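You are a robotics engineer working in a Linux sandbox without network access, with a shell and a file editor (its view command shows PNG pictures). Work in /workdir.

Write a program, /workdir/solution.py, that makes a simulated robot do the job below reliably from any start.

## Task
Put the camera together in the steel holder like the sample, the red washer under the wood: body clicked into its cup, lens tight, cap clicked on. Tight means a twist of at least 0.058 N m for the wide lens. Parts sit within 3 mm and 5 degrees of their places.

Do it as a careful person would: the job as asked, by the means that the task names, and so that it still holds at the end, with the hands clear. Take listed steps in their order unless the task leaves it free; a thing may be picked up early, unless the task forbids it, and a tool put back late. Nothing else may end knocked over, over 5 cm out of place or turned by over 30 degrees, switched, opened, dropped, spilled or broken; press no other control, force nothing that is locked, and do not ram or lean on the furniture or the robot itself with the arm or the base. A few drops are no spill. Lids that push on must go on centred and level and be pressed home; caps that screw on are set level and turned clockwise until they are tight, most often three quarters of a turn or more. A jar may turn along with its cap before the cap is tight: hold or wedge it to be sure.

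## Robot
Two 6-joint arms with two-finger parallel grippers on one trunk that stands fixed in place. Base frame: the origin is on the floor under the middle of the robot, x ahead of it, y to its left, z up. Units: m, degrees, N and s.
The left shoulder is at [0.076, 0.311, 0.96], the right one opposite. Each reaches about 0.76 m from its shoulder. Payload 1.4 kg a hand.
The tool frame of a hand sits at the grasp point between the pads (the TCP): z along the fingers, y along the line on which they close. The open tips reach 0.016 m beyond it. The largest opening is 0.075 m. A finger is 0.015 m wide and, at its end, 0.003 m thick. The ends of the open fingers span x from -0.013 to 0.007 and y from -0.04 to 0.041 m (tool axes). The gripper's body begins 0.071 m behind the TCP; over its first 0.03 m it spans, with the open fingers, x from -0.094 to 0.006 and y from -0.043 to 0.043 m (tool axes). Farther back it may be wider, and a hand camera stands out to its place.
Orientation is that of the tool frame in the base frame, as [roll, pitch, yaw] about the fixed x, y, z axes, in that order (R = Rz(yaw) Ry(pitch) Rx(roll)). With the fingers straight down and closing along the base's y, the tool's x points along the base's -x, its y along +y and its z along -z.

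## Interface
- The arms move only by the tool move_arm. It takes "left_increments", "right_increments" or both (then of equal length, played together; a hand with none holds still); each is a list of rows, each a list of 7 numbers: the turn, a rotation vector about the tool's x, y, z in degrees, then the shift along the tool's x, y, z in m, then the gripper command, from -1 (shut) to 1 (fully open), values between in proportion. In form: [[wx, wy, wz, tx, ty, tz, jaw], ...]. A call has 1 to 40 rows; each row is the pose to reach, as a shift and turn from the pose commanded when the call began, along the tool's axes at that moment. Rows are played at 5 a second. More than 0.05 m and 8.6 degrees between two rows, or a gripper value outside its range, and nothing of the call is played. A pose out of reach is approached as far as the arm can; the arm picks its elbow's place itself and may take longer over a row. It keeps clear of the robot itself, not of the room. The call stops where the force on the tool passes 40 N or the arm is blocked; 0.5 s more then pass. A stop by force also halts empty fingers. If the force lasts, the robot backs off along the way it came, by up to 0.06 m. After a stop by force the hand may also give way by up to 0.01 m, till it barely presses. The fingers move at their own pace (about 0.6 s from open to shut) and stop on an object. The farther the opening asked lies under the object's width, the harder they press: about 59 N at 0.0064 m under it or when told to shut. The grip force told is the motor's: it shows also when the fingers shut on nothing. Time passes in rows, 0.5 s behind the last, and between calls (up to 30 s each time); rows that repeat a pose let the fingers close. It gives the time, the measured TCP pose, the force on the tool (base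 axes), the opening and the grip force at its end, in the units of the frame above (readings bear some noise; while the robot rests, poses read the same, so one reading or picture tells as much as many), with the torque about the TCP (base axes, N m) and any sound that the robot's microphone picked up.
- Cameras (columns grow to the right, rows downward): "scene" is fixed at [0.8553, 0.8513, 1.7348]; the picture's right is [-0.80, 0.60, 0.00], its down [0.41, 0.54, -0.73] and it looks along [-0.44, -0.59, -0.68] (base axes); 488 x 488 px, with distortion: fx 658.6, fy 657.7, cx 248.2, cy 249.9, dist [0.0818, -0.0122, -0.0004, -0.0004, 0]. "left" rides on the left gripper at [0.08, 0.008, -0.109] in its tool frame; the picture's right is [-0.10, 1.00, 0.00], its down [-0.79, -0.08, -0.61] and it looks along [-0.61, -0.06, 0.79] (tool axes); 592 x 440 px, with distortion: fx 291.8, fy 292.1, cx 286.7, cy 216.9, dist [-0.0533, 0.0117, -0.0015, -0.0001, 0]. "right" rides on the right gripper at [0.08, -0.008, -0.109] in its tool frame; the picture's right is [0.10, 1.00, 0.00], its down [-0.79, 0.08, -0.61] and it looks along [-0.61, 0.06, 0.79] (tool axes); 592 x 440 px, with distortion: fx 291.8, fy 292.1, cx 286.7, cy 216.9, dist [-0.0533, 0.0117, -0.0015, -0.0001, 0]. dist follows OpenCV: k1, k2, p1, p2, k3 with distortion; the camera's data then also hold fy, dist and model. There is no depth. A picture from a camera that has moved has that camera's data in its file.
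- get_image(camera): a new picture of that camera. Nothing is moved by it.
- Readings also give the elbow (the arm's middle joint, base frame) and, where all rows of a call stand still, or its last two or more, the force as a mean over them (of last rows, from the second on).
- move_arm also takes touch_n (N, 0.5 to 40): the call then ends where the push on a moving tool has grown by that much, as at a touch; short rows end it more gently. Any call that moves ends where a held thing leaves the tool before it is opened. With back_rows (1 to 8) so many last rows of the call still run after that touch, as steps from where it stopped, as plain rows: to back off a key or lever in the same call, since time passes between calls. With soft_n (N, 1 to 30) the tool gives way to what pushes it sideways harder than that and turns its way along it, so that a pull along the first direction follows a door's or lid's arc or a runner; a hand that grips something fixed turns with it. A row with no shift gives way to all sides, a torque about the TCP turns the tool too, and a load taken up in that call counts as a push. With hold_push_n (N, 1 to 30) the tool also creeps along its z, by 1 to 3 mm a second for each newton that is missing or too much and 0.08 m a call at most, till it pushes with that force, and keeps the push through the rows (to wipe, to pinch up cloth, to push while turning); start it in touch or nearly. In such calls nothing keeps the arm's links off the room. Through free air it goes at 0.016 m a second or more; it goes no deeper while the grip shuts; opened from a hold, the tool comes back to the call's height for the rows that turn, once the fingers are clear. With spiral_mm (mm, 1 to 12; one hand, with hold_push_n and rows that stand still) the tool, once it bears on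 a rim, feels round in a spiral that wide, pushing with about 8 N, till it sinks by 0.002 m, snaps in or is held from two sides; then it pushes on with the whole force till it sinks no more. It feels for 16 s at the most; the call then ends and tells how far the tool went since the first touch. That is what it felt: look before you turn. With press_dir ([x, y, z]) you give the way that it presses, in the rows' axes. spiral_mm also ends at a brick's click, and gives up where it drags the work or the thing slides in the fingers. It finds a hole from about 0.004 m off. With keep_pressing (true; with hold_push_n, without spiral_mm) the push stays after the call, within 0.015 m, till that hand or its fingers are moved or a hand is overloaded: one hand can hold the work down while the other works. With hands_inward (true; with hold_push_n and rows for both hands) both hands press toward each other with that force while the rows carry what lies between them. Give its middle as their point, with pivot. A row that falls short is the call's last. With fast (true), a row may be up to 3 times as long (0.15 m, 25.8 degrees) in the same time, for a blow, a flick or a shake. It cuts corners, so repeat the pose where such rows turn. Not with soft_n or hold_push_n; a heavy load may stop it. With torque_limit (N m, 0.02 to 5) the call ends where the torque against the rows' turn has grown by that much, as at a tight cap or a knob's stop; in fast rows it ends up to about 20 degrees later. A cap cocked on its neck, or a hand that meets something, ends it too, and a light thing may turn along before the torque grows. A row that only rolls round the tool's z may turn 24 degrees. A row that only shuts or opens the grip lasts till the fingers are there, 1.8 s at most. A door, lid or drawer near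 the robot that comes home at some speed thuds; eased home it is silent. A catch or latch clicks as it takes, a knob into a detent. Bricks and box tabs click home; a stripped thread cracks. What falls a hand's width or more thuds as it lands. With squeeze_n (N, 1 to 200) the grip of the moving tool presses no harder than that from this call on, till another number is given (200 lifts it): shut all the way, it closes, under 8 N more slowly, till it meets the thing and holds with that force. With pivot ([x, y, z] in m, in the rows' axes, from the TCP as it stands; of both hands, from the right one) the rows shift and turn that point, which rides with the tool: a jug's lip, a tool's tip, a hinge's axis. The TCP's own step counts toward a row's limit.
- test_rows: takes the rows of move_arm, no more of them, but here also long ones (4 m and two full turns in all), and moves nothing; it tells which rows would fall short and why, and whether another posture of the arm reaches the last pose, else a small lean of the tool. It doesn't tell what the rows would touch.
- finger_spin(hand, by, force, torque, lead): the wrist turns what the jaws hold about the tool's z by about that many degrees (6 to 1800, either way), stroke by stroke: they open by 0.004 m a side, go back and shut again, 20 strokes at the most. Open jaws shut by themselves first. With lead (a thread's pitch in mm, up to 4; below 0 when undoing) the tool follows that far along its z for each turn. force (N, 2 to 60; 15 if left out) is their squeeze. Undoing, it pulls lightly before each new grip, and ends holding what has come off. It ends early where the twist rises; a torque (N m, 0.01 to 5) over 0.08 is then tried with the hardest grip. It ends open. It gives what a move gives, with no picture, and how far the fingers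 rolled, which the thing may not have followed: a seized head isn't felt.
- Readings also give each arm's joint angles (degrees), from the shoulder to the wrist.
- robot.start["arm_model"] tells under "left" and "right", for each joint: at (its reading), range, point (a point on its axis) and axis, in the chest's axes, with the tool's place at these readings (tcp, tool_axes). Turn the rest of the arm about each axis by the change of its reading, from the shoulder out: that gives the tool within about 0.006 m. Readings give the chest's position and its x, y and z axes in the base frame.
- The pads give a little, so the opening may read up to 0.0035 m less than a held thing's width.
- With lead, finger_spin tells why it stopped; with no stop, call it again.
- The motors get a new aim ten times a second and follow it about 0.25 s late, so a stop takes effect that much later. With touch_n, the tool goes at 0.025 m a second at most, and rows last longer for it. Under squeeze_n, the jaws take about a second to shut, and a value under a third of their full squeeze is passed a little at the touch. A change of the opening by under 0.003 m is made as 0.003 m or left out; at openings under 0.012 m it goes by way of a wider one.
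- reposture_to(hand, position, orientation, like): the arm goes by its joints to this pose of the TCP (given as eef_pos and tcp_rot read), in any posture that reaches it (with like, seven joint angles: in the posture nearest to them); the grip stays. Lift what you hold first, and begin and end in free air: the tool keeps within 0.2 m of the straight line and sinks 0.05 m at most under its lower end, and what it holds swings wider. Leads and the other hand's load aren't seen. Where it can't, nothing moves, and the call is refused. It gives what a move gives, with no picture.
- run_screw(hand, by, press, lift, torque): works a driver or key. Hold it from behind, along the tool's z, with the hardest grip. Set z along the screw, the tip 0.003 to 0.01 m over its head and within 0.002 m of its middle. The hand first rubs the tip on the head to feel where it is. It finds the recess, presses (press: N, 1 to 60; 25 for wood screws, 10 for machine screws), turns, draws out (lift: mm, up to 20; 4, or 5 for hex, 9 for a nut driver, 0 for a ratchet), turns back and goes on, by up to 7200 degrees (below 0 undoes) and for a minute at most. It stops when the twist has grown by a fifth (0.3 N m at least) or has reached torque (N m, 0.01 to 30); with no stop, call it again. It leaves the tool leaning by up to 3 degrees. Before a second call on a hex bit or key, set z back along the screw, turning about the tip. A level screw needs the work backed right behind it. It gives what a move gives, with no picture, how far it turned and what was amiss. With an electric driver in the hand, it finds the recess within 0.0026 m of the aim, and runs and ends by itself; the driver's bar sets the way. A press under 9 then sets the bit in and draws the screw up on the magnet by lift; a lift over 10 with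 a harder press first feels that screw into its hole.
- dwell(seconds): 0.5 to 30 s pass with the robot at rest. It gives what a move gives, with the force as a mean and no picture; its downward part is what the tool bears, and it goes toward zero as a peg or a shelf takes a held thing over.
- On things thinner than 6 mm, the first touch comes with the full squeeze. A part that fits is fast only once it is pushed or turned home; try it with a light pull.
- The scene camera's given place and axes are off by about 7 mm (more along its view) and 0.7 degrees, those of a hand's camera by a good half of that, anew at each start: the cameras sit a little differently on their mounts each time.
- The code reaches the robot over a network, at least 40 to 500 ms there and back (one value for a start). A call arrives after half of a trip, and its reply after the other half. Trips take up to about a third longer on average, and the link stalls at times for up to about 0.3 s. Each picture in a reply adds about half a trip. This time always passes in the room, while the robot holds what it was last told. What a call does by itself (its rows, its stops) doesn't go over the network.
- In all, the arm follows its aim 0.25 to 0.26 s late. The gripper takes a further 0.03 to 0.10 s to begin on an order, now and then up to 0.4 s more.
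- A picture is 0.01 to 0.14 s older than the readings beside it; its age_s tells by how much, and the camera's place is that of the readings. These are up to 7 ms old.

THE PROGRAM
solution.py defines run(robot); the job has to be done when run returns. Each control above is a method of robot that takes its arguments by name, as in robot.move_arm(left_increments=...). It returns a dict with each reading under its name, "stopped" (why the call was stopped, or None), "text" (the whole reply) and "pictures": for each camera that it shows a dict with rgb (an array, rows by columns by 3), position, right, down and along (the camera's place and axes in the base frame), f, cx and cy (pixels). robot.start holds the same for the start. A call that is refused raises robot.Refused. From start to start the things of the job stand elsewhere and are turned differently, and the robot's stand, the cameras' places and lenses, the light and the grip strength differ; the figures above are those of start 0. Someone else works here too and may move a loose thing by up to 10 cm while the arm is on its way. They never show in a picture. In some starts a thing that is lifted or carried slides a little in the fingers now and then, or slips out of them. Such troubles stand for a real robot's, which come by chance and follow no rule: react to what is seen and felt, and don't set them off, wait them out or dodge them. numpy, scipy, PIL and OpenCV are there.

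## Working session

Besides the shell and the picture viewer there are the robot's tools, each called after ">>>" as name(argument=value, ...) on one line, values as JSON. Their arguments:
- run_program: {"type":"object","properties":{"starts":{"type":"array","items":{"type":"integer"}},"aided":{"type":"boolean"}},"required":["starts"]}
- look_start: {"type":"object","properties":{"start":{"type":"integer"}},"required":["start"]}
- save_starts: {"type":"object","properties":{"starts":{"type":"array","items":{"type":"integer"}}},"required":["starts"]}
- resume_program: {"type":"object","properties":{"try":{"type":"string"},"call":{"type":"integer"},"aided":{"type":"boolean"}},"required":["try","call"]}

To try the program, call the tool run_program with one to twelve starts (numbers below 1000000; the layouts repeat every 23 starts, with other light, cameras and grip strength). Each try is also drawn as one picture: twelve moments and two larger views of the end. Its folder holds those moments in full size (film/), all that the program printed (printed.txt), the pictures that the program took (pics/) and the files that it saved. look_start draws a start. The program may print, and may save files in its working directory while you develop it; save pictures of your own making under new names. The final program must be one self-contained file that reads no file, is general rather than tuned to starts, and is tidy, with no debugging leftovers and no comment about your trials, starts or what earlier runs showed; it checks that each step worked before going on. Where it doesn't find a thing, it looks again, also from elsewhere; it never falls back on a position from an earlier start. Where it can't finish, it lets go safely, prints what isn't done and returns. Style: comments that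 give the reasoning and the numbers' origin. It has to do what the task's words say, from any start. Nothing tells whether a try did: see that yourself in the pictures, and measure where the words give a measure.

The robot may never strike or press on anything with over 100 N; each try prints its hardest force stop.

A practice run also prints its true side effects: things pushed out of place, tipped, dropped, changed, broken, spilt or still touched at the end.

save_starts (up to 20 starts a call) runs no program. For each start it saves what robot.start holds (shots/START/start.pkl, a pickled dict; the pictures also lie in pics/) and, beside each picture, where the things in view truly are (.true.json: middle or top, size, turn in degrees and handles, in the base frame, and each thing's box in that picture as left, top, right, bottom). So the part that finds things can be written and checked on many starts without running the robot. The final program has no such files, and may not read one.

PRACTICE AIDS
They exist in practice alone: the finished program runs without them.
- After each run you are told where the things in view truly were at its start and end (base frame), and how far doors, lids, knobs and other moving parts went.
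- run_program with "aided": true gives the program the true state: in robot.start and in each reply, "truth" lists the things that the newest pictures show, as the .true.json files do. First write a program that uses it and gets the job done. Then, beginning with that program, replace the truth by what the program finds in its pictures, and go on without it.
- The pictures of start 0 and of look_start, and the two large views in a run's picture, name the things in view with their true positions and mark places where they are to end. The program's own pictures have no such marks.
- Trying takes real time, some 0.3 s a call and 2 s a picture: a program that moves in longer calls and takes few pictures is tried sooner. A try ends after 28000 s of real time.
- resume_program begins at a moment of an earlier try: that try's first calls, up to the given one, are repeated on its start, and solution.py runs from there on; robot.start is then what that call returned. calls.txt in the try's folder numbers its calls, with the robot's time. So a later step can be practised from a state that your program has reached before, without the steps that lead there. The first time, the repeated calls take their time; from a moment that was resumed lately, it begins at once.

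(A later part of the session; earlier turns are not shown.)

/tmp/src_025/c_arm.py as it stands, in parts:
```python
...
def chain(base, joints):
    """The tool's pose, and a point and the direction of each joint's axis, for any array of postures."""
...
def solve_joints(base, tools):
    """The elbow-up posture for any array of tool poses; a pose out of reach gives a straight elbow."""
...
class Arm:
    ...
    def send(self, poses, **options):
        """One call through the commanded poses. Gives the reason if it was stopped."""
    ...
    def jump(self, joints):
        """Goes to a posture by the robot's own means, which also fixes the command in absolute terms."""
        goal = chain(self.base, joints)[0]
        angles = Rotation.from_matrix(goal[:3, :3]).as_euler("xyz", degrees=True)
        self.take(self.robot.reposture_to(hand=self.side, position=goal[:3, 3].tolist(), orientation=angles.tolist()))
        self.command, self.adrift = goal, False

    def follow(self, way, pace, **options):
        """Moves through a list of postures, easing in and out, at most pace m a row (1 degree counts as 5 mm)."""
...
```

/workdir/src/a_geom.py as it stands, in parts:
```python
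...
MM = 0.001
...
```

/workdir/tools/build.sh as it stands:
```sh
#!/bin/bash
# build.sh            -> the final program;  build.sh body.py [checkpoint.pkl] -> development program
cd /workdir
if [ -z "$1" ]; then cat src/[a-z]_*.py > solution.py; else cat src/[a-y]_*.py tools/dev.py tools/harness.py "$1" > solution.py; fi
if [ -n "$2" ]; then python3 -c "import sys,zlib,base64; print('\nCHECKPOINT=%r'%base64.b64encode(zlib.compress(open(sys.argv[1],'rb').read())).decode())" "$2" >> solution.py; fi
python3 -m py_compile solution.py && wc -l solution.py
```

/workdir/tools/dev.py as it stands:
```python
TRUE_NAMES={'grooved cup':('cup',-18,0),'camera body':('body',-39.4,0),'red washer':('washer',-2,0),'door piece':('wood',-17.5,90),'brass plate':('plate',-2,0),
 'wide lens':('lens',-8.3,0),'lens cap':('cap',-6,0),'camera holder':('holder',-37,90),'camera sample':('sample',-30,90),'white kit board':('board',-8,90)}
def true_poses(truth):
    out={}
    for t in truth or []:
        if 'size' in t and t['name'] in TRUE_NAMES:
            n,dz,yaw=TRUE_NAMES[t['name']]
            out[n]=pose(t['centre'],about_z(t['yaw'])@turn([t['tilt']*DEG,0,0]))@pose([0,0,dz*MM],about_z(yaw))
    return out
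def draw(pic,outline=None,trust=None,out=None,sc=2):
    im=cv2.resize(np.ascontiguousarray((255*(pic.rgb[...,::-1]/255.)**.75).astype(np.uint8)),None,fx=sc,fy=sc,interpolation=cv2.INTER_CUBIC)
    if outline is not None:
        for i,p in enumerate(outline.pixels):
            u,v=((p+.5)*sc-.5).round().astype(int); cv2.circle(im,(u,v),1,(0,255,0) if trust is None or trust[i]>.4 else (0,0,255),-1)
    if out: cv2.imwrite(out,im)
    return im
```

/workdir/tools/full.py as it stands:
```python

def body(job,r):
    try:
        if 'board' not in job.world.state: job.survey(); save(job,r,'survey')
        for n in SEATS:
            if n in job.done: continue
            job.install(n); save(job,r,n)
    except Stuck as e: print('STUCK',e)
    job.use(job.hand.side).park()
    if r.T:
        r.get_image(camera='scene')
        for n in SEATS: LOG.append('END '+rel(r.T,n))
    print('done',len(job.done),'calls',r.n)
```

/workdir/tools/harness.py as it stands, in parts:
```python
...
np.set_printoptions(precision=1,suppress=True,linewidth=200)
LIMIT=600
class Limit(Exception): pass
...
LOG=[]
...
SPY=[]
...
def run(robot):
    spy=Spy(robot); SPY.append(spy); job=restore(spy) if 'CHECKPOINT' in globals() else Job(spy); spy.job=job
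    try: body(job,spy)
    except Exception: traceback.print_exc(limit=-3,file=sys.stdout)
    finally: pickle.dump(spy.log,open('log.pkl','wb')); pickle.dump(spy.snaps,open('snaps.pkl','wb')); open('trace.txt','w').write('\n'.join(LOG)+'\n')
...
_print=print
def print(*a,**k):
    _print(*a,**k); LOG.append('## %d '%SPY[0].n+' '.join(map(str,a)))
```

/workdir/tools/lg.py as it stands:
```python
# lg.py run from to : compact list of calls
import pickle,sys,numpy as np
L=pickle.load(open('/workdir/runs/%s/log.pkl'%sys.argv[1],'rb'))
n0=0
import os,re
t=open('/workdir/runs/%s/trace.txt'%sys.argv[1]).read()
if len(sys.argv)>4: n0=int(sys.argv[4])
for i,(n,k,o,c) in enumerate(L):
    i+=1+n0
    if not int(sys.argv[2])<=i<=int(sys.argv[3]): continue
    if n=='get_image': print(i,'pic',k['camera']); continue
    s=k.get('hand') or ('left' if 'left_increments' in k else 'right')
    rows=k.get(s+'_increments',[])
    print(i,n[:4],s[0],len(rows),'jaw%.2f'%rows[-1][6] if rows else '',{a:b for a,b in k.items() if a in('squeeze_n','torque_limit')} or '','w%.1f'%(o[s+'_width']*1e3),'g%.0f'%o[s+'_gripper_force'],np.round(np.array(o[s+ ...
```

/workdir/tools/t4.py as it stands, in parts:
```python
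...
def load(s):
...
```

```bash
cd /workdir; cat > /tmp/body.py <<'E'
SNAP=False
LIMIT=900
def body(job,r):
    r.limit=900
    job.hands['left'].arm.jump(job.hands['left'].rest)
    a=job.hands['right'].arm; rnd=np.random.default_rng(1); rec=[]
    for q in (np.array([10,38,48,50,11,21.]),np.array([12,22,75,35,-20,-15.])):
        a.jump(q)
        for scheme in 'ABCDEF':
            out=[]
            for i in range(24):
                used=np.zeros(6); used[rnd.choice(5,rnd.integers(1,3),replace=False)]=1
                step=used*rnd.uniform(.1,.5,6)*np.where(a.joints>q,-1,1)
                q0=a.joints.copy(); g=q0+step; mid=a.BAND.mean(0)
                lead=np.where(used>0,np.where(step>0,a.BAND[1],a.BAND[0]),mid)
                c0=solve_joints(a.base,a.command)
                if scheme=='A': a.band=a.BAND.copy(); a.follow(g[None],3*MM)
                if scheme=='B': a.send(chain(a.base,(g+lead)[None])[0])
                if scheme=='C': a.send(chain(a.base,np.array([g+lead,g+mid]))[0])
                if scheme=='D': a.send(chain(a.base,np.array([g+lead,g+lead,g+mid]))[0])
                if scheme=='E': a.send(chain(a.base,np.array([g+lead,g+lead]))[0])
                if scheme=='F': a.send(chain(a.base,(g+lead)[None])[0]); a.send(chain(a.base,(g+mid)[None])[0])
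                rec.append((scheme,q,q0,step,a.joints.copy(),c0,solve_joints(a.base,a.command)))
                out.append(np.r_[a.joints-g,(chain(a.base,a.joints)[0]-chain(a.base,g)[0])[:3,3]*1e3])
            LOG.append(scheme+' '+' '.join('%.2f'%v for v in np.sqrt((np.array(out)**2).mean(0))))
    pickle.dump(rec,open('rec.pkl','wb'))
E
sed -i 's/^                    if .torque grew. not in l and l!=.heard: snap.: print(LOG\[-1\]\[:100\])$//' tools/harness.py
python3 - <<'E'
import re
s=open('/workdir/tools/harness.py').read()
s=s.replace("_print(*a,**k); LOG.append('## %d '%SPY[0].n+' '.join(map(str,a)))","LOG.append('## %d '%SPY[0].n+' '.join(map(str,a)))")
s=s.replace("except Exception: traceback.print_exc(limit=-3,file=sys.stdout)","except Exception as e: LOG.append(traceback.format_exc(limit=-4)); _print('CRASH',repr(e)[:100])")
s=s.replace("LIMIT=600","LIMIT=1100")
open('/workdir/tools/harness.py','w').write(s)
s=open('/workdir/tools/full.py').read()
s=s.replace("print('done',len(job.done),'calls',r.n)","_print('done',len(job.done),'calls',r.n,'lost',sum(l.startswith('##') for l in LOG))")
open('/workdir/tools/full.py','w').write(s)
E
tools/build.sh /tmp/body.py
```

```text
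2032 solution.py
```

>>> run_program(starts=[13,3], aided=true)

```text
start 13: the program ran to its end; ended at 381 s after 339 calls; force stops 0; side effects: none; picture: runs/028_start13/film.png
truly, at the start (base frame, m): grooved cup middle [0.437, -0.079, 0.776], turned 178.0 degrees; red washer middle [0.39, 0.215, 0.767], turned -90.0 degrees; door piece middle [0.347, -0.164, 0.775], turned 74.0 degrees; brass plate middle [0.485, 0.22, 0.767], turned -90.0 degrees; camera body middle [0.351, 0.031, 0.772], turned 97.0 degrees; wide lens middle [0.485, 0.302, 0.766], turned 81.0 degrees; lens cap middle [0.431, -0.017, 0.764], turned -95.0 degrees; camera sample middle [0.493, -0.18, 0.788], turned -90.0 degrees; white kit board middle [0.445, 0.01, 0.766], turned -90.0 degrees; camera holder middle [0.505, 0.01, 0.795], turned -90.0 degrees; left mouse button middle [0.587, 0.419, 0.763], turned to -0.0 degrees (shut 0.0, open 2.0); right mouse button middle [0.607, 0.432, 0.763], turned to -0.0 degrees (shut 0.0, open 2.0); computer mouse middle [0.612, 0.4, 0.762], turned 120.0 degrees; power bank middle [0.671, -0.356, 0.761], turned -20.0 degrees; left alt key middle [0.629, 0.554, 0.759], slid to -0.0 (shut 0.0, open 0.002); space key middle [0.655, 0.5, 0.759], slid to -0.0 (shut 0.0, open 0.002)
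truly, at the end (base frame, m): grooved cup middle [0.437, -0.079, 0.776], turned 178.0 degrees; red washer middle [0.39, 0.215, 0.767], turned -90.0 degrees; door piece middle [0.347, -0.164, 0.775], turned 74.0 degrees; brass plate middle [0.485, 0.22, 0.767], turned -90.0 degrees; camera body middle [0.351, 0.031, 0.772], turned 97.0 degrees; wide lens middle [0.485, 0.302, 0.766], turned 81.0 degrees; lens cap middle [0.431, -0.017, 0.764], turned -95.0 degrees; camera sample middle [0.493, -0.18, 0.788], turned -90.0 degrees; camera holder middle [0.505, 0.01, 0.795], turned -90.0 degrees; caution sign middle [0.898, -0.194, 0.81], turned -136.0 degrees; left mouse button middle [0.587, 0.419, 0.763], turned to -0.0 degrees (shut 0.0, open 2.0); white kit board middle [0.445, 0.01, 0.766], turned -90.0 degrees; back leaf middle [0.919, -0.215, 0.81], turned to 28.0 degrees (shut 0.0, open 28.0); right mouse button middle [0.607, 0.432, 0.763], turned to -0.0 degrees (shut 0.0, open 2.0); usb charger middle [0.78, 0.023, 0.782], turned -163.0 degrees; computer mouse middle [0.612, 0.4, 0.762], turned 120.0 degrees
truly, parts that move: left mouse button turns from 0 (shut) to 2 (open) degrees: -0 at the start, -0 to -0 on the way, -0 at the end; right mouse button turns from 0 (shut) to 2 (open) degrees: -0 at the start, -0 to -0 on the way, -0 at the end; left alt key slides from 0 (shut) to 2 (open) mm: -0 at the start, -0 to -0 on the way, -0 at the end; space key slides from 0 (shut) to 2 (open) mm: -0 at the start, -0 to -0 on the way, -0 at the end; back leaf turns from 0 (shut) to 28 (open) degrees: 28 at the start, 28 to 28 on the way, 28 at the end

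start 3: the program ran to its end; ended at 520 s after 339 calls; force stops 0; side effects: none; picture: runs/028_start3/film.png
truly, at the start (base frame, m): grooved cup middle [0.383, -0.033, 0.776], turned 8.0 degrees; red washer middle [0.44, 0.215, 0.767], turned -90.0 degrees; door piece middle [0.433, -0.14, 0.775], turned -90.0 degrees; brass plate middle [0.535, 0.22, 0.767], turned -90.0 degrees; camera body middle [0.526, 0.296, 0.772], turned -119.0 degrees; wide lens middle [0.379, 0.154, 0.766], turned 98.0 degrees; lens cap middle [0.466, 0.03, 0.764], turned -160.0 degrees; camera sample middle [0.543, -0.18, 0.788], turned -90.0 degrees; white kit board middle [0.495, 0.01, 0.766], turned -90.0 degrees; camera holder middle [0.555, 0.01, 0.795], turned -90.0 degrees
truly, at the end (base frame, m): grooved cup middle [0.383, -0.033, 0.776], turned 8.0 degrees; red washer middle [0.44, 0.215, 0.767], turned -90.0 degrees; door piece middle [0.433, -0.14, 0.775], turned -90.0 degrees; brass plate middle [0.535, 0.22, 0.767], turned -90.0 degrees; camera body middle [0.526, 0.296, 0.772], turned -119.0 degrees; wide lens middle [0.379, 0.154, 0.766], turned 98.0 degrees; lens cap middle [0.466, 0.03, 0.764], turned -160.0 degrees; camera sample middle [0.543, -0.18, 0.788], turned -90.0 degrees; power bank middle [0.721, -0.356, 0.761], turned -20.0 degrees; camera holder middle [0.555, 0.01, 0.795], turned -90.0 degrees; white kit board middle [0.495, 0.01, 0.766], turned -90.0 degrees; left mouse button middle [0.637, 0.419, 0.763], turned to -0.0 degrees (shut 0.0, open 2.0)
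truly, parts that move: left mouse button turns from 0 (shut) to 2 (open) degrees: -0 at the start, -0 to -0 on the way, -0 at the end; back leaf turns from 0 (shut) to 28 (open) degrees: 28 at the start, 28 to 28 on the way, 28 at the end
```

```bash
cd /workdir; cat runs/028_start13/trace.txt; echo; cat runs/028_start3/trace.txt
```

```text
A 0.09 0.13 0.51 0.32 0.08 0.04 0.74 0.73 3.12
B 0.10 0.09 0.41 0.34 0.09 0.05 0.76 0.86 2.10
C 0.11 0.20 0.34 0.27 0.09 0.04 0.58 0.98 2.36
D 0.09 0.12 0.38 0.27 0.11 0.05 0.50 0.86 2.07
E 0.04 0.18 0.24 0.24 0.08 0.04 0.57 0.46 1.17
F 0.09 0.19 0.31 0.24 0.06 0.05 0.63 0.76 1.80
A 0.06 0.06 0.21 0.20 0.09 0.04 0.63 0.50 1.18
B 0.11 0.08 0.22 0.24 0.10 0.05 0.53 0.91 0.96
C 0.08 0.16 0.23 0.22 0.10 0.06 0.66 0.83 1.41
D 0.09 0.14 0.21 0.19 0.07 0.05 0.58 0.74 1.44
E 0.09 0.05 0.14 0.16 0.06 0.04 0.44 0.76 1.05
F 0.09 0.10 0.20 0.21 0.12 0.06 0.54 0.76 1.15

A 0.07 0.14 0.42 0.34 0.07 0.04 0.54 0.67 1.45
B 0.09 0.13 0.32 0.24 0.08 0.03 0.56 0.80 1.71
C 0.09 0.20 0.29 0.27 0.06 0.05 0.53 0.91 1.59
D 0.08 0.11 0.36 0.28 0.08 0.04 0.46 0.79 1.50
E 0.09 0.19 0.35 0.34 0.12 0.04 0.64 0.76 1.52
F 0.08 0.10 0.44 0.37 0.08 0.05 0.53 0.80 1.80
A 0.07 0.09 0.14 0.16 0.08 0.03 0.42 0.56 1.11
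B 0.07 0.09 0.21 0.16 0.08 0.04 0.40 0.62 1.11
C 0.08 0.15 0.24 0.13 0.08 0.04 0.63 0.68 1.64
D 0.07 0.14 0.22 0.20 0.05 0.04 0.49 0.55 1.69
E 0.08 0.04 0.16 0.13 0.12 0.03 0.40 0.56 0.90
F 0.06 0.10 0.09 0.13 0.08 0.04 0.38 0.55 0.88
```

```bash
cd /workdir; python3 - <<'E'
s=open('/tmp/body.py').read()
s=s.replace("for scheme in 'ABCDEF':","for scheme in 'GHI':")
s=s.replace("                rec.append(","""                if scheme=='G': a.jump(g+lead)
                if scheme=='H': a.jump(g+lead); a.jump(g+mid)
                if scheme=='I': a.send(chain(a.base,(g+lead)[None])[0]); a.jump(g+lead)
                rec.append(""")
open('/tmp/body.py','w').write(s)
E
tools/build.sh /tmp/body.py
```

```text
2035 solution.py
```

>>> run_program(starts=[3], aided=true)

```text
start 3: the program ran to its end; ended at 291 s after 243 calls; force stops 0; side effects: none; picture: runs/029_start3/film.png
truly, at the start (base frame, m): grooved cup middle [0.383, -0.033, 0.776], turned 8.0 degrees; red washer middle [0.44, 0.215, 0.767], turned -90.0 degrees; door piece middle [0.433, -0.14, 0.775], turned -90.0 degrees; brass plate middle [0.535, 0.22, 0.767], turned -90.0 degrees; camera body middle [0.526, 0.296, 0.772], turned -119.0 degrees; wide lens middle [0.379, 0.154, 0.766], turned 98.0 degrees; lens cap middle [0.466, 0.03, 0.764], turned -160.0 degrees; camera sample middle [0.543, -0.18, 0.788], turned -90.0 degrees; white kit board middle [0.495, 0.01, 0.766], turned -90.0 degrees; camera holder middle [0.555, 0.01, 0.795], turned -90.0 degrees
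truly, at the end (base frame, m): grooved cup middle [0.383, -0.033, 0.776], turned 8.0 degrees; red washer middle [0.44, 0.215, 0.767], turned -90.0 degrees; door piece middle [0.433, -0.14, 0.775], turned -90.0 degrees; brass plate middle [0.535, 0.22, 0.767], turned -90.0 degrees; camera body middle [0.526, 0.296, 0.772], turned -119.0 degrees; wide lens middle [0.379, 0.154, 0.766], turned 98.0 degrees; lens cap middle [0.466, 0.03, 0.764], turned -160.0 degrees; camera sample middle [0.543, -0.18, 0.788], turned -90.0 degrees; power bank middle [0.721, -0.356, 0.761], turned -20.0 degrees; camera holder middle [0.555, 0.01, 0.795], turned -90.0 degrees; white kit board middle [0.495, 0.01, 0.766], turned -90.0 degrees; left mouse button middle [0.637, 0.419, 0.763], turned to -0.0 degrees (shut 0.0, open 2.0)
truly, parts that move: left mouse button turns from 0 (shut) to 2 (open) degrees: -0 at the start, -0 to -0 on the way, -0 at the end; back leaf turns from 0 (shut) to 28 (open) degrees: 28 at the start, 28 to 28 on the way, 28 at the end
```

```bash
cd /workdir; cat runs/029_start3/trace.txt; python3 - <<'E'
import pickle
L=pickle.load(open('/workdir/runs/029_start3/log.pkl','rb'))
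print([round(L[i+1][2]['time_s']-L[i][2]['time_s'],2) for i in range(2,12)]); print(L[5][2]['text'][:600])
E
```

```text
G 0.05 0.15 0.32 0.27 0.07 0.03 0.43 0.47 1.33
H 0.07 0.10 0.20 0.18 0.08 0.04 0.44 0.57 1.11
I 0.07 0.14 0.24 0.22 0.11 0.05 0.53 0.65 1.37
G 0.08 0.12 0.18 0.14 0.13 0.03 0.37 0.77 1.02
H 0.06 0.09 0.09 0.18 0.07 0.02 0.50 0.54 0.89
I 0.07 0.08 0.14 0.13 0.11 0.04 0.50 0.65 0.90
[1.2, 1.2, 1.2, 1.2, 1.2, 1.2, 1.2, 1.2, 1.2, 1.2]
time_s: 7.6
left_eef_pos: [0.2653, 0.4461, 0.987]
left_tcp_rot: [179.8, -0.4, -145.2]
left_wrist_force: [1.6, 1.5, 0.8]
left_wrist_torque: [-0.01, -0.02, -0.04]
left_width: 0.075
left_gripper_force: 0.1
left_joint angles: [-35.2, 5.5, 0.0, 97.4, 77.5, 90.2, -0.4]
left_elbow: [0.0971, 0.3261, 1.2231]
right_eef_pos: [0.6075, -0.1898, 1.0455]
right_tcp_rot: [-170.1, 44.1, -141.0]
right_wrist_force: [0.4, 0.4, 2.3]
right_wrist_torque: [-0.01, 0.01, 0.02]
right_width: 0.075
right_gripper_force: 0.1
right_joint angles: [9.9, 37.6, 0.0, 48.2, 50.3, 79.5, -20.8]
right_elbow: [0.2381, -0.269, 1.169]
ch
```

```bash
cd /workdir; python3 - <<'E'
import pickle,numpy as np
np.set_printoptions(precision=2,suppress=True,linewidth=200,formatter={'float':lambda v:'%5.2f'%v})
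R=pickle.load(open('runs/029_start3/rec.pkl','rb'))
for sc,q,q0,step,q1,c0,c1 in R[:24]:
    print(sc,'step',step[:5],'moved',(q1-q0)[:5],'cmd-q',(c1-q1)[:5])
E
```

```text
G step [ 0.00  0.00  0.48 -0.00  0.00] moved [-0.05 -0.13  0.70 -0.19 -0.17] cmd-q [ 0.05 -0.07  0.20  0.14  0.17]
G step [ 0.00  0.00 -0.40 -0.00  0.00] moved [-0.02  0.06 -0.30  0.13 -0.03] cmd-q [ 0.02 -0.26 -0.60 -0.18  0.03]
G step [ 0.00  0.15  0.00 -0.00  0.00] moved [ 0.02  0.08  0.06  0.01 -0.08] cmd-q [-0.02  0.87 -0.10 -0.06  0.08]
G step [ 0.00  0.49  0.00 -0.00  0.00] moved [-0.09  0.28  0.31 -0.30  0.09] cmd-q [ 0.09  1.01 -0.35  0.25 -0.09]
G step [ 0.31  0.15 -0.00 -0.00  0.00] moved [ 0.42  0.06 -0.07  0.07 -0.08] cmd-q [ 0.19  0.88  0.03 -0.12  0.08]
G step [-0.31  0.00 -0.00 -0.00  0.00] moved [-0.35  0.10 -0.42  0.47  0.07] cmd-q [-0.26 -0.30  0.38 -0.52 -0.07]
G step [ 0.00  0.30  0.00 -0.00  0.43] moved [ 0.08  0.15  0.21 -0.31  0.47] cmd-q [-0.08  0.95 -0.25  0.26  0.33]
G step [ 0.00  0.00  0.00 -0.44  0.44] moved [ 0.03  0.12 -0.07 -0.47  0.40] cmd-q [-0.03 -0.32  0.03 -0.42  0.41]
G step [-0.00 -0.00  0.36 -0.00 -0.00] moved [-0.02 -0.25  0.80 -0.28  0.01] cmd-q [ 0.02  0.05 -0.02  0.23 -0.01]
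G step [ 0.00  0.42 -0.00  0.00 -0.00] moved [-0.01  0.58 -0.24  0.17 -0.01] cmd-q [ 0.01  0.64  0.20 -0.22  0.01]
G step [ 0.00 -0.37 -0.47  0.00 -0.00] moved [-0.06 -0.31 -0.49 -0.05  0.03] cmd-q [ 0.06 -1.25 -0.48 -0.00 -0.03]
G step [ 0.00 -0.18  0.00  0.00 -0.00] moved [ 0.03 -0.59  0.18 -0.18 -0.02] cmd-q [-0.03 -0.80 -0.22  0.13  0.02]
G step [ 0.00  0.38 -0.00  0.00 -0.00] moved [-0.04  0.23  0.20 -0.52  0.00] cmd-q [ 0.04  0.95 -0.24  0.47 -0.00]
G step [ 0.00  0.25 -0.00  0.36 -0.00] moved [ 0.02  0.27 -0.04  0.25 -0.01] cmd-q [-0.02  0.78 -0.00  0.47  0.01]
G step [ 0.00  0.00 -0.00  0.18 -0.00] moved [ 0.02 -0.17  0.16  0.18 -0.08] cmd-q [-0.02 -0.03 -0.20  0.34  0.08]
G step [ 0.00  0.20 -0.00  0.00 -0.00] moved [ 0.04  0.20 -0.19  0.11  0.02] cmd-q [-0.04  0.80  0.15 -0.16 -0.02]
G step [ 0.00  0.00 -0.33  0.00 -0.00] moved [-0.02  0.00 -0.48  0.02 -0.03] cmd-q [ 0.02 -0.20 -0.35 -0.07  0.03]
G step [ 0.00  0.00  0.18  0.00 -0.00] moved [-0.02 -0.21  1.10 -0.69  0.07] cmd-q [ 0.02  0.01 -0.50  0.64 -0.07]
G step [ 0.41  0.00 -0.40  0.00 -0.00] moved [ 0.51  0.19 -0.74  0.26 -0.08] cmd-q [ 0.20 -0.39 -0.17 -0.31  0.08]
G step [-0.00  0.00 -0.19  0.00 -0.00] moved [-0.12 -0.07 -0.55  0.03  0.11] cmd-q [ 0.12 -0.13 -0.13 -0.08 -0.11]
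G step [-0.00  0.16  0.00  0.00 -0.22] moved [-0.06  0.08 -0.00 -0.00 -0.20] cmd-q [ 0.06  0.88 -0.04 -0.05 -0.39]
G step [-0.18  0.00  0.00  0.00 -0.26] moved [-0.20 -0.14  0.46 -0.40 -0.30] cmd-q [-0.27 -0.06 -0.50  0.35 -0.33]
G step [-0.00  0.00  0.00  0.26  0.00] moved [ 0.03 -0.07  0.63 -0.10  0.10] cmd-q [-0.03 -0.13 -0.67  0.71 -0.10]
G step [-0.00  0.00 -0.00  0.00  0.25] moved [ 0.02  0.01 -0.01 -0.01  0.21] cmd-q [-0.02 -0.21 -0.03 -0.04  0.41]
```

```bash
cd /workdir; python3 - <<'E'
import pickle,glob
seen=0
for f in sorted(glob.glob('runs/0[12]*/log.pkl')):
    try: L=pickle.load(open(f,'rb'))
    except Exception as e: continue
    for i,x in enumerate(L):
        o=x[2]
        if isinstance(o,dict) and 'reach' in o.get('text',''):
            k=x[1]; rows=k.get('left_increments') or k.get('right_increments') or []
            t=[l for l in o['text'].split('\n') if 'reach' in l][0]
            seen+=1
            if seen%3==0 and seen<40: print(f[5:18],i,len(rows),t[:330])
print(seen)
E
grep -v '^   !' runs/026_start3/trace.txt | grep -E 'gate|plan|##|inspect|lens|press' | cut -c1-130 | head -70
```

```text
15 plan cup left final c1.0 w31 take(h-105 l40) put(h-0 l40)
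48 gate cup 53 53.0 T: 0.7 -0.1 52.0 t1 y110 E: 0.2 -0.1 53.0 t1 y-2
51 gate cup 53 50.2 T: -1.3 0.9 49.0 t1 y110 E: -1.3 0.9 50.2 t1 y-2
77 gate cup 24.3 21.6 T: -0.3 -0.1 22.0 t1 y109 E: 1.0 0.1 21.6 t1 y-3
81 inspect cup [w1.65] [-0.2 -0.1  0.7  0.1 -0.3 -0. ] T: 0.0 0.0 12.0 t0 y109
81 plan body left relay c7.6 w22 take(h-31 l7) put(h61 l7)
102 plan body left final c0.4 w22 take(h60 l36) put(h0 l60)
125 gate body 53 49.0 T: -1.7 0.0 48.6 t1 y90 E: -1.5 1.3 49.0 t1 y90
132 gate body 47.5 43.6 T: -0.7 0.0 43.6 t1 y90 E: -0.7 0.6 43.6 t1 y90
145 gate body 29.7 26.6 T: 0.0 1.0 26.6 t0 y90 E: -0.9 0.8 26.6 t1 y91
147 press 18
148 press 21
151 inspect body [w1.58] [-0.6  0.2 -0.5  0.1  0.4  0.1] T: 0.0 0.0 25.6 t0 y91
151 plan washer left final c1.5 w38 take(h-75 l50) put(h-83 l50)
174 gate washer 104 101.3 T: 1.0 0.0 101.0 t0 y-98 E: 1.0 0.2 101.3 t0 y-83
194 gate washer 87.5 83.7 T: 0.0 1.0 83.0 t0 y-98 E: 0.1 1.1 83.7 t0 y-83
198 inspect washer [w1.63] [-0.2 -0.1 -0.3  0.6 -0.6  0. ] T: 0.0 0.0 53.0 t0 y-96
198 plan wood left final c1.9 w50 take(h-90 l50) put(h-90 l50)
222 gate wood 104 97.9 T: 0.2 0.0 93.5 t4 y-0 E: -0.9 0.3 97.9 t1 y-0
229 gate wood 87.5 88.9 T: 1.2 0.0 84.5 t4 y-0 E: 0.2 0.1 88.9 t0 y0
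232 gate wood 87.5 81.5 T: 0.2 1.0 77.5 t4 y-0 E: -1.0 1.0 81.5 t1 y0
242 gate wood 74 72.4 T: 1.2 -0.0 68.5 t4 y-1 E: 0.1 0.6 72.4 t1 y-1
246 inspect wood [w1.64] [-0.5 -0.1 -0.3  0.1  0.6  0.7] T: 0.0 1.0 57.5 t0 y0
246 plan plate left final c2.3 w46 take(h45 l49) put(h-38 l50)
272 gate plate 104 98.8 T: -1.0 1.0 98.0 t0 y-172 E: -0.2 0.6 98.8 t1 y-38
275 inspect plate [w1.62] [-0.4 -0.2 -0.   0.1  0.4  0. ] T: 0.0 0.0 92.0 t0 y-172
275 plan lens right final c2.1 w30 take(h75 l50) put(h38 l50)
279 take lens [w1.56 s0.73 i1.00] T: -176.0 144.0 -0.3 t0 y98 E: -176.5 144.6 0.5 t0 y0
281 take lens [w1.59 s0.75 i1.00] T: -176.0 144.0 -0.3 t0 y98 E: -176.2 144.5 0.6 t0 y0
283 take lens [w1.40 s0.63 i1.00] T: -176.0 144.0 -0.3 t0 y98 E: -175.8 144.1 0.9 t0 y0
286 held lens [w1.52 s0.61 i0.85] [w1.52 s0.61 i0.85] T: -177.0 142.0 20.7 t0 y98 E: -177.8 141.8 21.7 t1 y75
289 held lens [w1.16 s0.54 i0.85] [w1.17 s0.55 i0.85] T: 3.9 2.1 114.7 t1 y60 E: 3.1 1.7 116.2 t2 y38
290 side lens [w1.06 s0.60 i0.20] T: 3.9 2.1 114.7 t1 y60 E: 4.1 2.5 115.9 t2 y37
295 held lens [w0.96 s0.49 i0.86] [w0.72 s0.52 i0.85] T: 0.9 1.1 106.7 t1 y61 E: 0.3 1.4 107.6 t1 y39
296 side lens [w1.05 s0.55 i0.19] T: -0.1 1.1 106.7 t1 y61 E: 0.4 1.5 107.4 t1 y39
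299 held lens [w1.04 s0.52 i0.86] [w0.59 s0.51 i0.87] T: -0.1 1.1 106.7 t1 y61 E: -0.1 1.6 106.9 t1 y39
300 side lens [w1.15 s0.61 i0.22] T: -0.1 1.1 106.7 t1 y61 E: -0.2 1.6 106.9 t1 y38
302 held lens [w1.02 s0.50 i0.85] [w0.88 s0.55 i0.90] T: -0.3 1.1 105.7 t2 y61 E: 0.2 1.0 106.7 t2 y39
303 side lens [w1.16 s0.62 i0.21] T: -0.3 1.1 105.7 t2 y61 E: 0.1 1.0 106.7 t1 y39
310 held lens [w1.04 s0.53 i0.85] [w1.08 s0.57 i0.85] T: -0.3 0.1 105.7 t2 y61 E: -0.0 0.5 106.7 t2 y39
311 side lens [w1.16 s0.60 i0.24] T: -0.3 0.1 105.7 t2 y61 E: 0.3 0.9 106.6 t2 y39
313 held lens [w1.21 s0.54 i0.85] [w1.21 s0.52 i0.85] T: -0.3 0.1 101.7 t2 y61 E: -0.0 0.6 102.4 t2 y39
314 side lens [w1.09 s0.57 i0.23] T: -0.3 0.1 101.7 t2 y61 E: -0.0 0.7 102.3 t2 y39
314 gate lens 104 102.3 T: -0.3 0.1 101.7 t2 y61 E: -0.0 0.7 102.3 t2 y39
318 inspect lens [w1.47] [-0.2  0.  -0.4  0.5 -0.1  0. ] T: 0.0 -1.0 98.7 t0 y61
417 lens 97.1 2 T: 0.0 1.0 95.7 t0 y20 E: -0.8 0.9 97.1 t0 y-1
417 plan cap left final c4.6 w35 take(h15 l50) put(h-53 l50)
446 gate cap 113 110.1 T: -0.2 -0.2 110.0 t3 y133 E: -0.5 1.0 110.1 t1 y-53
450 inspect cap [w1.68] [-0.5  0.3  0.2 -0.4 -0.1 -0. ] T: 0.0 1.0 106.0 t0 y134
460 press 4
461 press 7
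462 press 10
463 press 14
466 inspect cap [w1.68] [-0.5  0.2 -1.  -0.2 -0.1  0. ] T: 0.0 0.0 104.0 t0 y134
END lens 0.0 0.0 95.7 t0 y21
## 469 done 7 calls 469Traceback (most recent call last):
  File "<stdin>", line 7, in <module>
KeyError: 2
```

```bash
cd /workdir; python3 - <<'E'
import pickle,glob
seen=0
for f in sorted(glob.glob('runs/0[12]*/log.pkl')):
    try: L=pickle.load(open(f,'rb'))
    except Exception as e: continue
    for i,x in enumerate(L):
        if not isinstance(x,tuple) or len(x)<3: continue
        o=x[2]
        if isinstance(o,dict) and 'reach' in o.get('text',''):
            k=x[1]; rows=k.get('left_increments') or k.get('right_increments') or []
            t=[l for l in o['text'].split('\n') if 'reach' in l][0]
            seen+=1
            if seen<7: print(f[5:18],i,len(rows),t[:420])
print(seen)
E
```

```text
026_start8/lo 273 25 right hand out of reach, approached as far as the arm can: row 21 (row 21: the arm would meet the other arm; short by 0.001 m and 4.0 degrees)
026_start8/lo 274 25 right hand out of reach, approached as far as the arm can: row 1 (row 1: the arm would meet the other arm; short by 0.01 m and 4.0 degrees)
026_start8/lo 275 21 left hand out of reach, approached as far as the arm can: row 1 (row 1: the arm would meet the other arm; short by 0.008 m and 2.0 degrees)
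026_start8/lo 278 36 right hand out of reach, approached as far as the arm can: row 3 (row 3: the arm would meet the other arm; short by 0.003 m and 8.0 degrees)
026_start8/lo 279 32 right hand out of reach, approached as far as the arm can: row 1 (row 1: the arm would meet the other arm; short by 0.006 m and 7.0 degrees)
026_start8/lo 280 34 right hand out of reach, approached as far as the arm can: row 1 (row 1: the arm would meet the other arm; short by 0.007 m and 7.0 degrees)
89
```

```bash
cd /workdir; python3 - <<'E'
import pickle,glob,re,collections
C=collections.Counter()
for f in sorted(glob.glob('runs/0[012]*/log.pkl')):
    try: L=pickle.load(open(f,'rb'))
    except Exception as e: continue
    for i,x in enumerate(L):
        o=[y for y in (x if isinstance(x,(tuple,list)) else [x]) if isinstance(y,dict) and 'text' in y]
        if o and 'reach' in o[0]['text']:
            t=[l for l in o[0]['text'].split('\n') if 'reach' in l][0]
            C[f[5:17]+re.sub(r'[\d.]+','N',t)[:260]]+=1
for k,v in C.items(): print(v,k)
E
python3 tools/lg.py 026_start8 268 276; grep -v '^   !' runs/026_start8/trace.txt | tail -22 | cut -c1-150
```

```text
87 026_start8/lright hand out of reach, approached as far as the arm can: row N (row N: the arm would meet the other arm; short by N m and N degrees)
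1 026_start8/lleft hand out of reach, approached as far as the arm can: row N (row N: the arm would meet the other arm; short by N m and N degrees)
1 026_start8/lright hand out of reach, approached as far as the arm can: row N (row N: joint N at its end (N is at the shoulder); short by N m and N degrees)
268 move l 23 jaw1.00  w75.0 g0 [452.5 206.7 950.9] [19.3, 21.3, 0.0, 86.5, 54.7, 111.5, 27.7] 
269 move l 23 jaw1.00  w75.0 g0 [379.2 -94.6 941.2] [59.5, 33.1, 0.0, 77.4, 39.6, 127.4, 48.3] 
270 pic right
271 pic left
272 move r 2 jaw-1.00  w36.8 g14 [507.8 -99.7 876.1] [13.3, 43.4, 0.0, 74.0, 49.0, 43.7, -68.1] 
273 move r 8 jaw-1.00  w36.8 g15 [508.  -99.8 876. ] [13.3, 43.4, 0.0, 74.0, 49.0, 43.8, -68.1] 
274 move r 25 jaw-1.00  w36.8 g15 [ 495.8 -102.6  893.8] [24.8, 35.7, 0.0, 77.8, 43.0, 88.9, -8.9] 
275 move r 25 jaw-1.00  w36.8 g15 [ 495.8 -102.5  893.9] [24.9, 35.7, 0.0, 77.8, 43.0, 88.9, -8.9] 
276 move l 21 jaw1.00  w75.0 g0 [378.6 -95.1 941.3] [59.6, 33.1, 0.0, 77.4, 39.6, 127.4, 48.3] 
363 side washer [w0.00 s0.00 i0.00] T: -7.2 -14.3 135.3 t32 y-51 E: -9.9 -16.1 137.1 t32 y47
## 364    !364 right hand out of reach, approached as far as the arm can: row 1 (row 1: the arm would meet 
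365 held washer [w1.38 s0.55 i0.86] [w0.98 s0.62 i0.82] T: -7.2 -14.3 135.3 t32 y-51 E: -10.0 -16.2 137.1 t32 y47
366 side washer [w0.00 s0.00 i0.00] T: -7.2 -14.3 135.3 t32 y-51 E: -9.9 -16.1 137.0 t32 y47
366 gate washer 104 137.0 T: -7.2 -14.3 135.3 t32 y-51 E: -9.9 -16.1 137.0 t32 y47
## 367    !367 right hand out of reach, approached as far as the arm can: row 13 (row 13: the arm would mee
368 held washer [w1.38 s0.54 i0.86] [w0.99 s0.62 i0.82] T: -7.2 -14.3 136.3 t32 y-51 E: -9.5 -15.7 138.4 t32 y47
369 side washer [w0.00 s0.00 i0.00] T: -7.2 -14.3 136.3 t32 y-51 E: -9.5 -15.6 138.3 t32 y47
369 gate washer 104 138.3 T: -7.2 -14.3 136.3 t32 y-51 E: -9.5 -15.6 138.3 t32 y47
## 370    !370 right hand out of reach, approached as far as the arm can: row 14 (row 14: the arm would mee
371 held washer [w1.37 s0.54 i0.86] [w0.98 s0.62 i0.82] T: -6.2 -13.4 139.3 t31 y-51 E: -8.9 -14.8 141.3 t31 y47
372 side washer [w0.00 s0.00 i0.00] T: -6.2 -13.4 139.3 t31 y-51 E: -8.6 -14.6 141.2 t31 y47
## 374    !374 right hand out of reach, approached as far as the arm can: row 27 (row 27: the arm would mee
## 375    !375 right hand out of reach, approached as far as the arm can: row 2 (row 2: the arm would meet 
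## 379    !379 right hand out of reach, approached as far as the arm can: row 18 (row 18: the arm would mee
## 381    !381 right hand out of reach, approached as far as the arm can: row 23 (row 23: the arm would mee
## 383    !383 right hand out of reach, approached as far as the arm can: row 22 (row 22: the arm would mee
## 386    !386 right hand out of reach, approached as far as the arm can: row 15 (row 15: the arm would mee
389 held washer [w1.47 s0.56 i0.85] [w1.06 s0.62 i0.82] T: -36.6 -26.7 182.1 t14 y-53 E: -37.3 -26.3 183.0 t14 y46
390 side washer [w0.00 s0.00 i0.00] T: -36.6 -26.7 182.1 t14 y-53 E: -37.6 -26.6 183.1 t15 y46
## 392    !392 right hand out of reach, approached as far as the arm can: row 13 (row 13: the arm would mee
## 394    !394 right hand out of reach, approached as far as the arm can: row 3 (row 3: joint 4 at its end 
```

```bash
cd /workdir; grep -E 'stroke|##|lens [0-9]' runs/026_start13/trace.txt | cut -c1-120 | tail -32; grep -E 'stroke' runs/026_start3/trace.txt | cut -c1-120 | tail -5
```

```text
## 168 washer: the washer has slid in the fingers
358 gate lens 104 102.6 T: -0.1 -0.0 101.7 t1 y101 E: -0.0 -0.2 102.6 t1 y-38
361 gate lens 104 99.8 T: 0.0 0.0 98.7 t0 y101 E: -0.4 0.2 99.8 t0 y-37
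374 stroke 98.8 None T: 0.0 0.0 98.7 t0 y11 E: -0.6 -0.2 98.8 t0 y-1
380 stroke 98.7 None T: 0.0 1.0 97.7 t0 y-79 E: -0.6 0.4 98.7 t0 y-1
385 stroke 98.6 None T: 0.0 1.0 97.7 t0 y-169 E: -0.6 0.3 98.6 t0 y-1
391 stroke 98.5 None T: 0.0 1.0 97.7 t0 y102 E: -0.6 0.5 98.5 t0 y-1
399 stroke 98.4 None T: 0.0 1.0 97.7 t0 y11 E: -0.7 0.4 98.4 t0 y-1
406 stroke 98.2 None T: 0.0 1.0 97.7 t0 y-79 E: -0.5 0.6 98.2 t0 y-1
411 stroke 97.8 None T: 0.0 1.0 96.7 t0 y-169 E: -0.6 0.6 97.8 t0 y-1
416 stroke 97.5 None T: 0.0 1.0 96.7 t0 y101 E: -0.7 0.5 97.5 t0 y-1
421 stroke 97.5 None T: 0.0 0.0 96.7 t0 y12 E: -0.8 0.3 97.5 t0 y-1
429 stroke 97.4 None T: 0.0 -1.0 96.7 t0 y-74 E: -0.8 0.2 97.4 t0 y2
436 stroke 96.9 None T: 0.0 0.0 96.7 t0 y-163 E: -0.6 -0.7 96.9 t0 y0
444 stroke 96.7 None T: 0.0 0.0 96.7 t0 y109 E: -0.5 -0.4 96.7 t0 y-1
450 stroke 96.3 None T: 0.0 -1.0 95.7 t0 y53 E: -0.7 -0.8 96.3 t0 y2
## 457    !457 stopped in row 30 (left hand): the held thing left the tool; the commanded pose is now the m
## 458 lens: stopped in row 30 (left hand): the held thing left the tool; the commanded pose is now the measured one
471 stroke 96.5 stopped in row 7 (left hand): the torque grew by the amount  T: 0.0 1.0 95.7 t0 y47 E: -0.3 -0.3 96.5 t0
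479 stroke 96.3 None T: 0.0 1.0 95.7 t0 y16 E: -0.4 0.3 96.3 t0 y-1
486 stroke 96.4 None T: 0.0 0.0 95.7 t0 y15 E: -0.3 0.2 96.4 t0 y-0
492 stroke 96.3 None T: 0.0 0.0 95.7 t0 y14 E: -0.3 -0.2 96.3 t0 y-0
## 498    !498 stopped in row 19 (left hand): the held thing left the tool; the commanded pose is now the m
## 499 lens: stopped in row 19 (left hand): the held thing left the tool; the commanded pose is now the measured one
513 stroke 96.2 stopped in row 7 (left hand): the torque grew by the amount  T: 0.0 0.0 95.7 t0 y15 E: 0.1 0.1 96.2 t0 y
520 stroke 96.2 stopped in row 12 (left hand): the torque grew by the amount T: 0.0 0.0 95.7 t0 y15 E: 0.1 0.1 96.2 t0 y
523 lens 95.6 2 T: 0.0 0.0 95.7 t0 y15 E: 0.2 0.3 95.6 t0 y-1
## 528 cap: the cap isn't where it was
390 stroke 97.3 None T: 0.0 0.0 96.7 t0 y-113 E: -0.6 0.6 97.3 t0 y-1
395 stroke 97.2 None T: 0.0 1.0 96.7 t0 y157 E: -0.7 0.5 97.2 t0 y-1
401 stroke 96.9 None T: 0.0 1.0 95.7 t0 y66 E: -0.8 0.7 96.9 t0 y-1
406 stroke 96.7 stopped in row 12 (left hand): the torque grew by the amount T: 0.0 1.0 95.7 t0 y44 E: -0.8 0.8 96.7 t0 
414 stroke 96.7 stopped in row 15 (left hand): the torque grew by the amount T: 0.0 1.0 95.7 t0 y20 E: -0.8 0.8 96.7 t0 
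```

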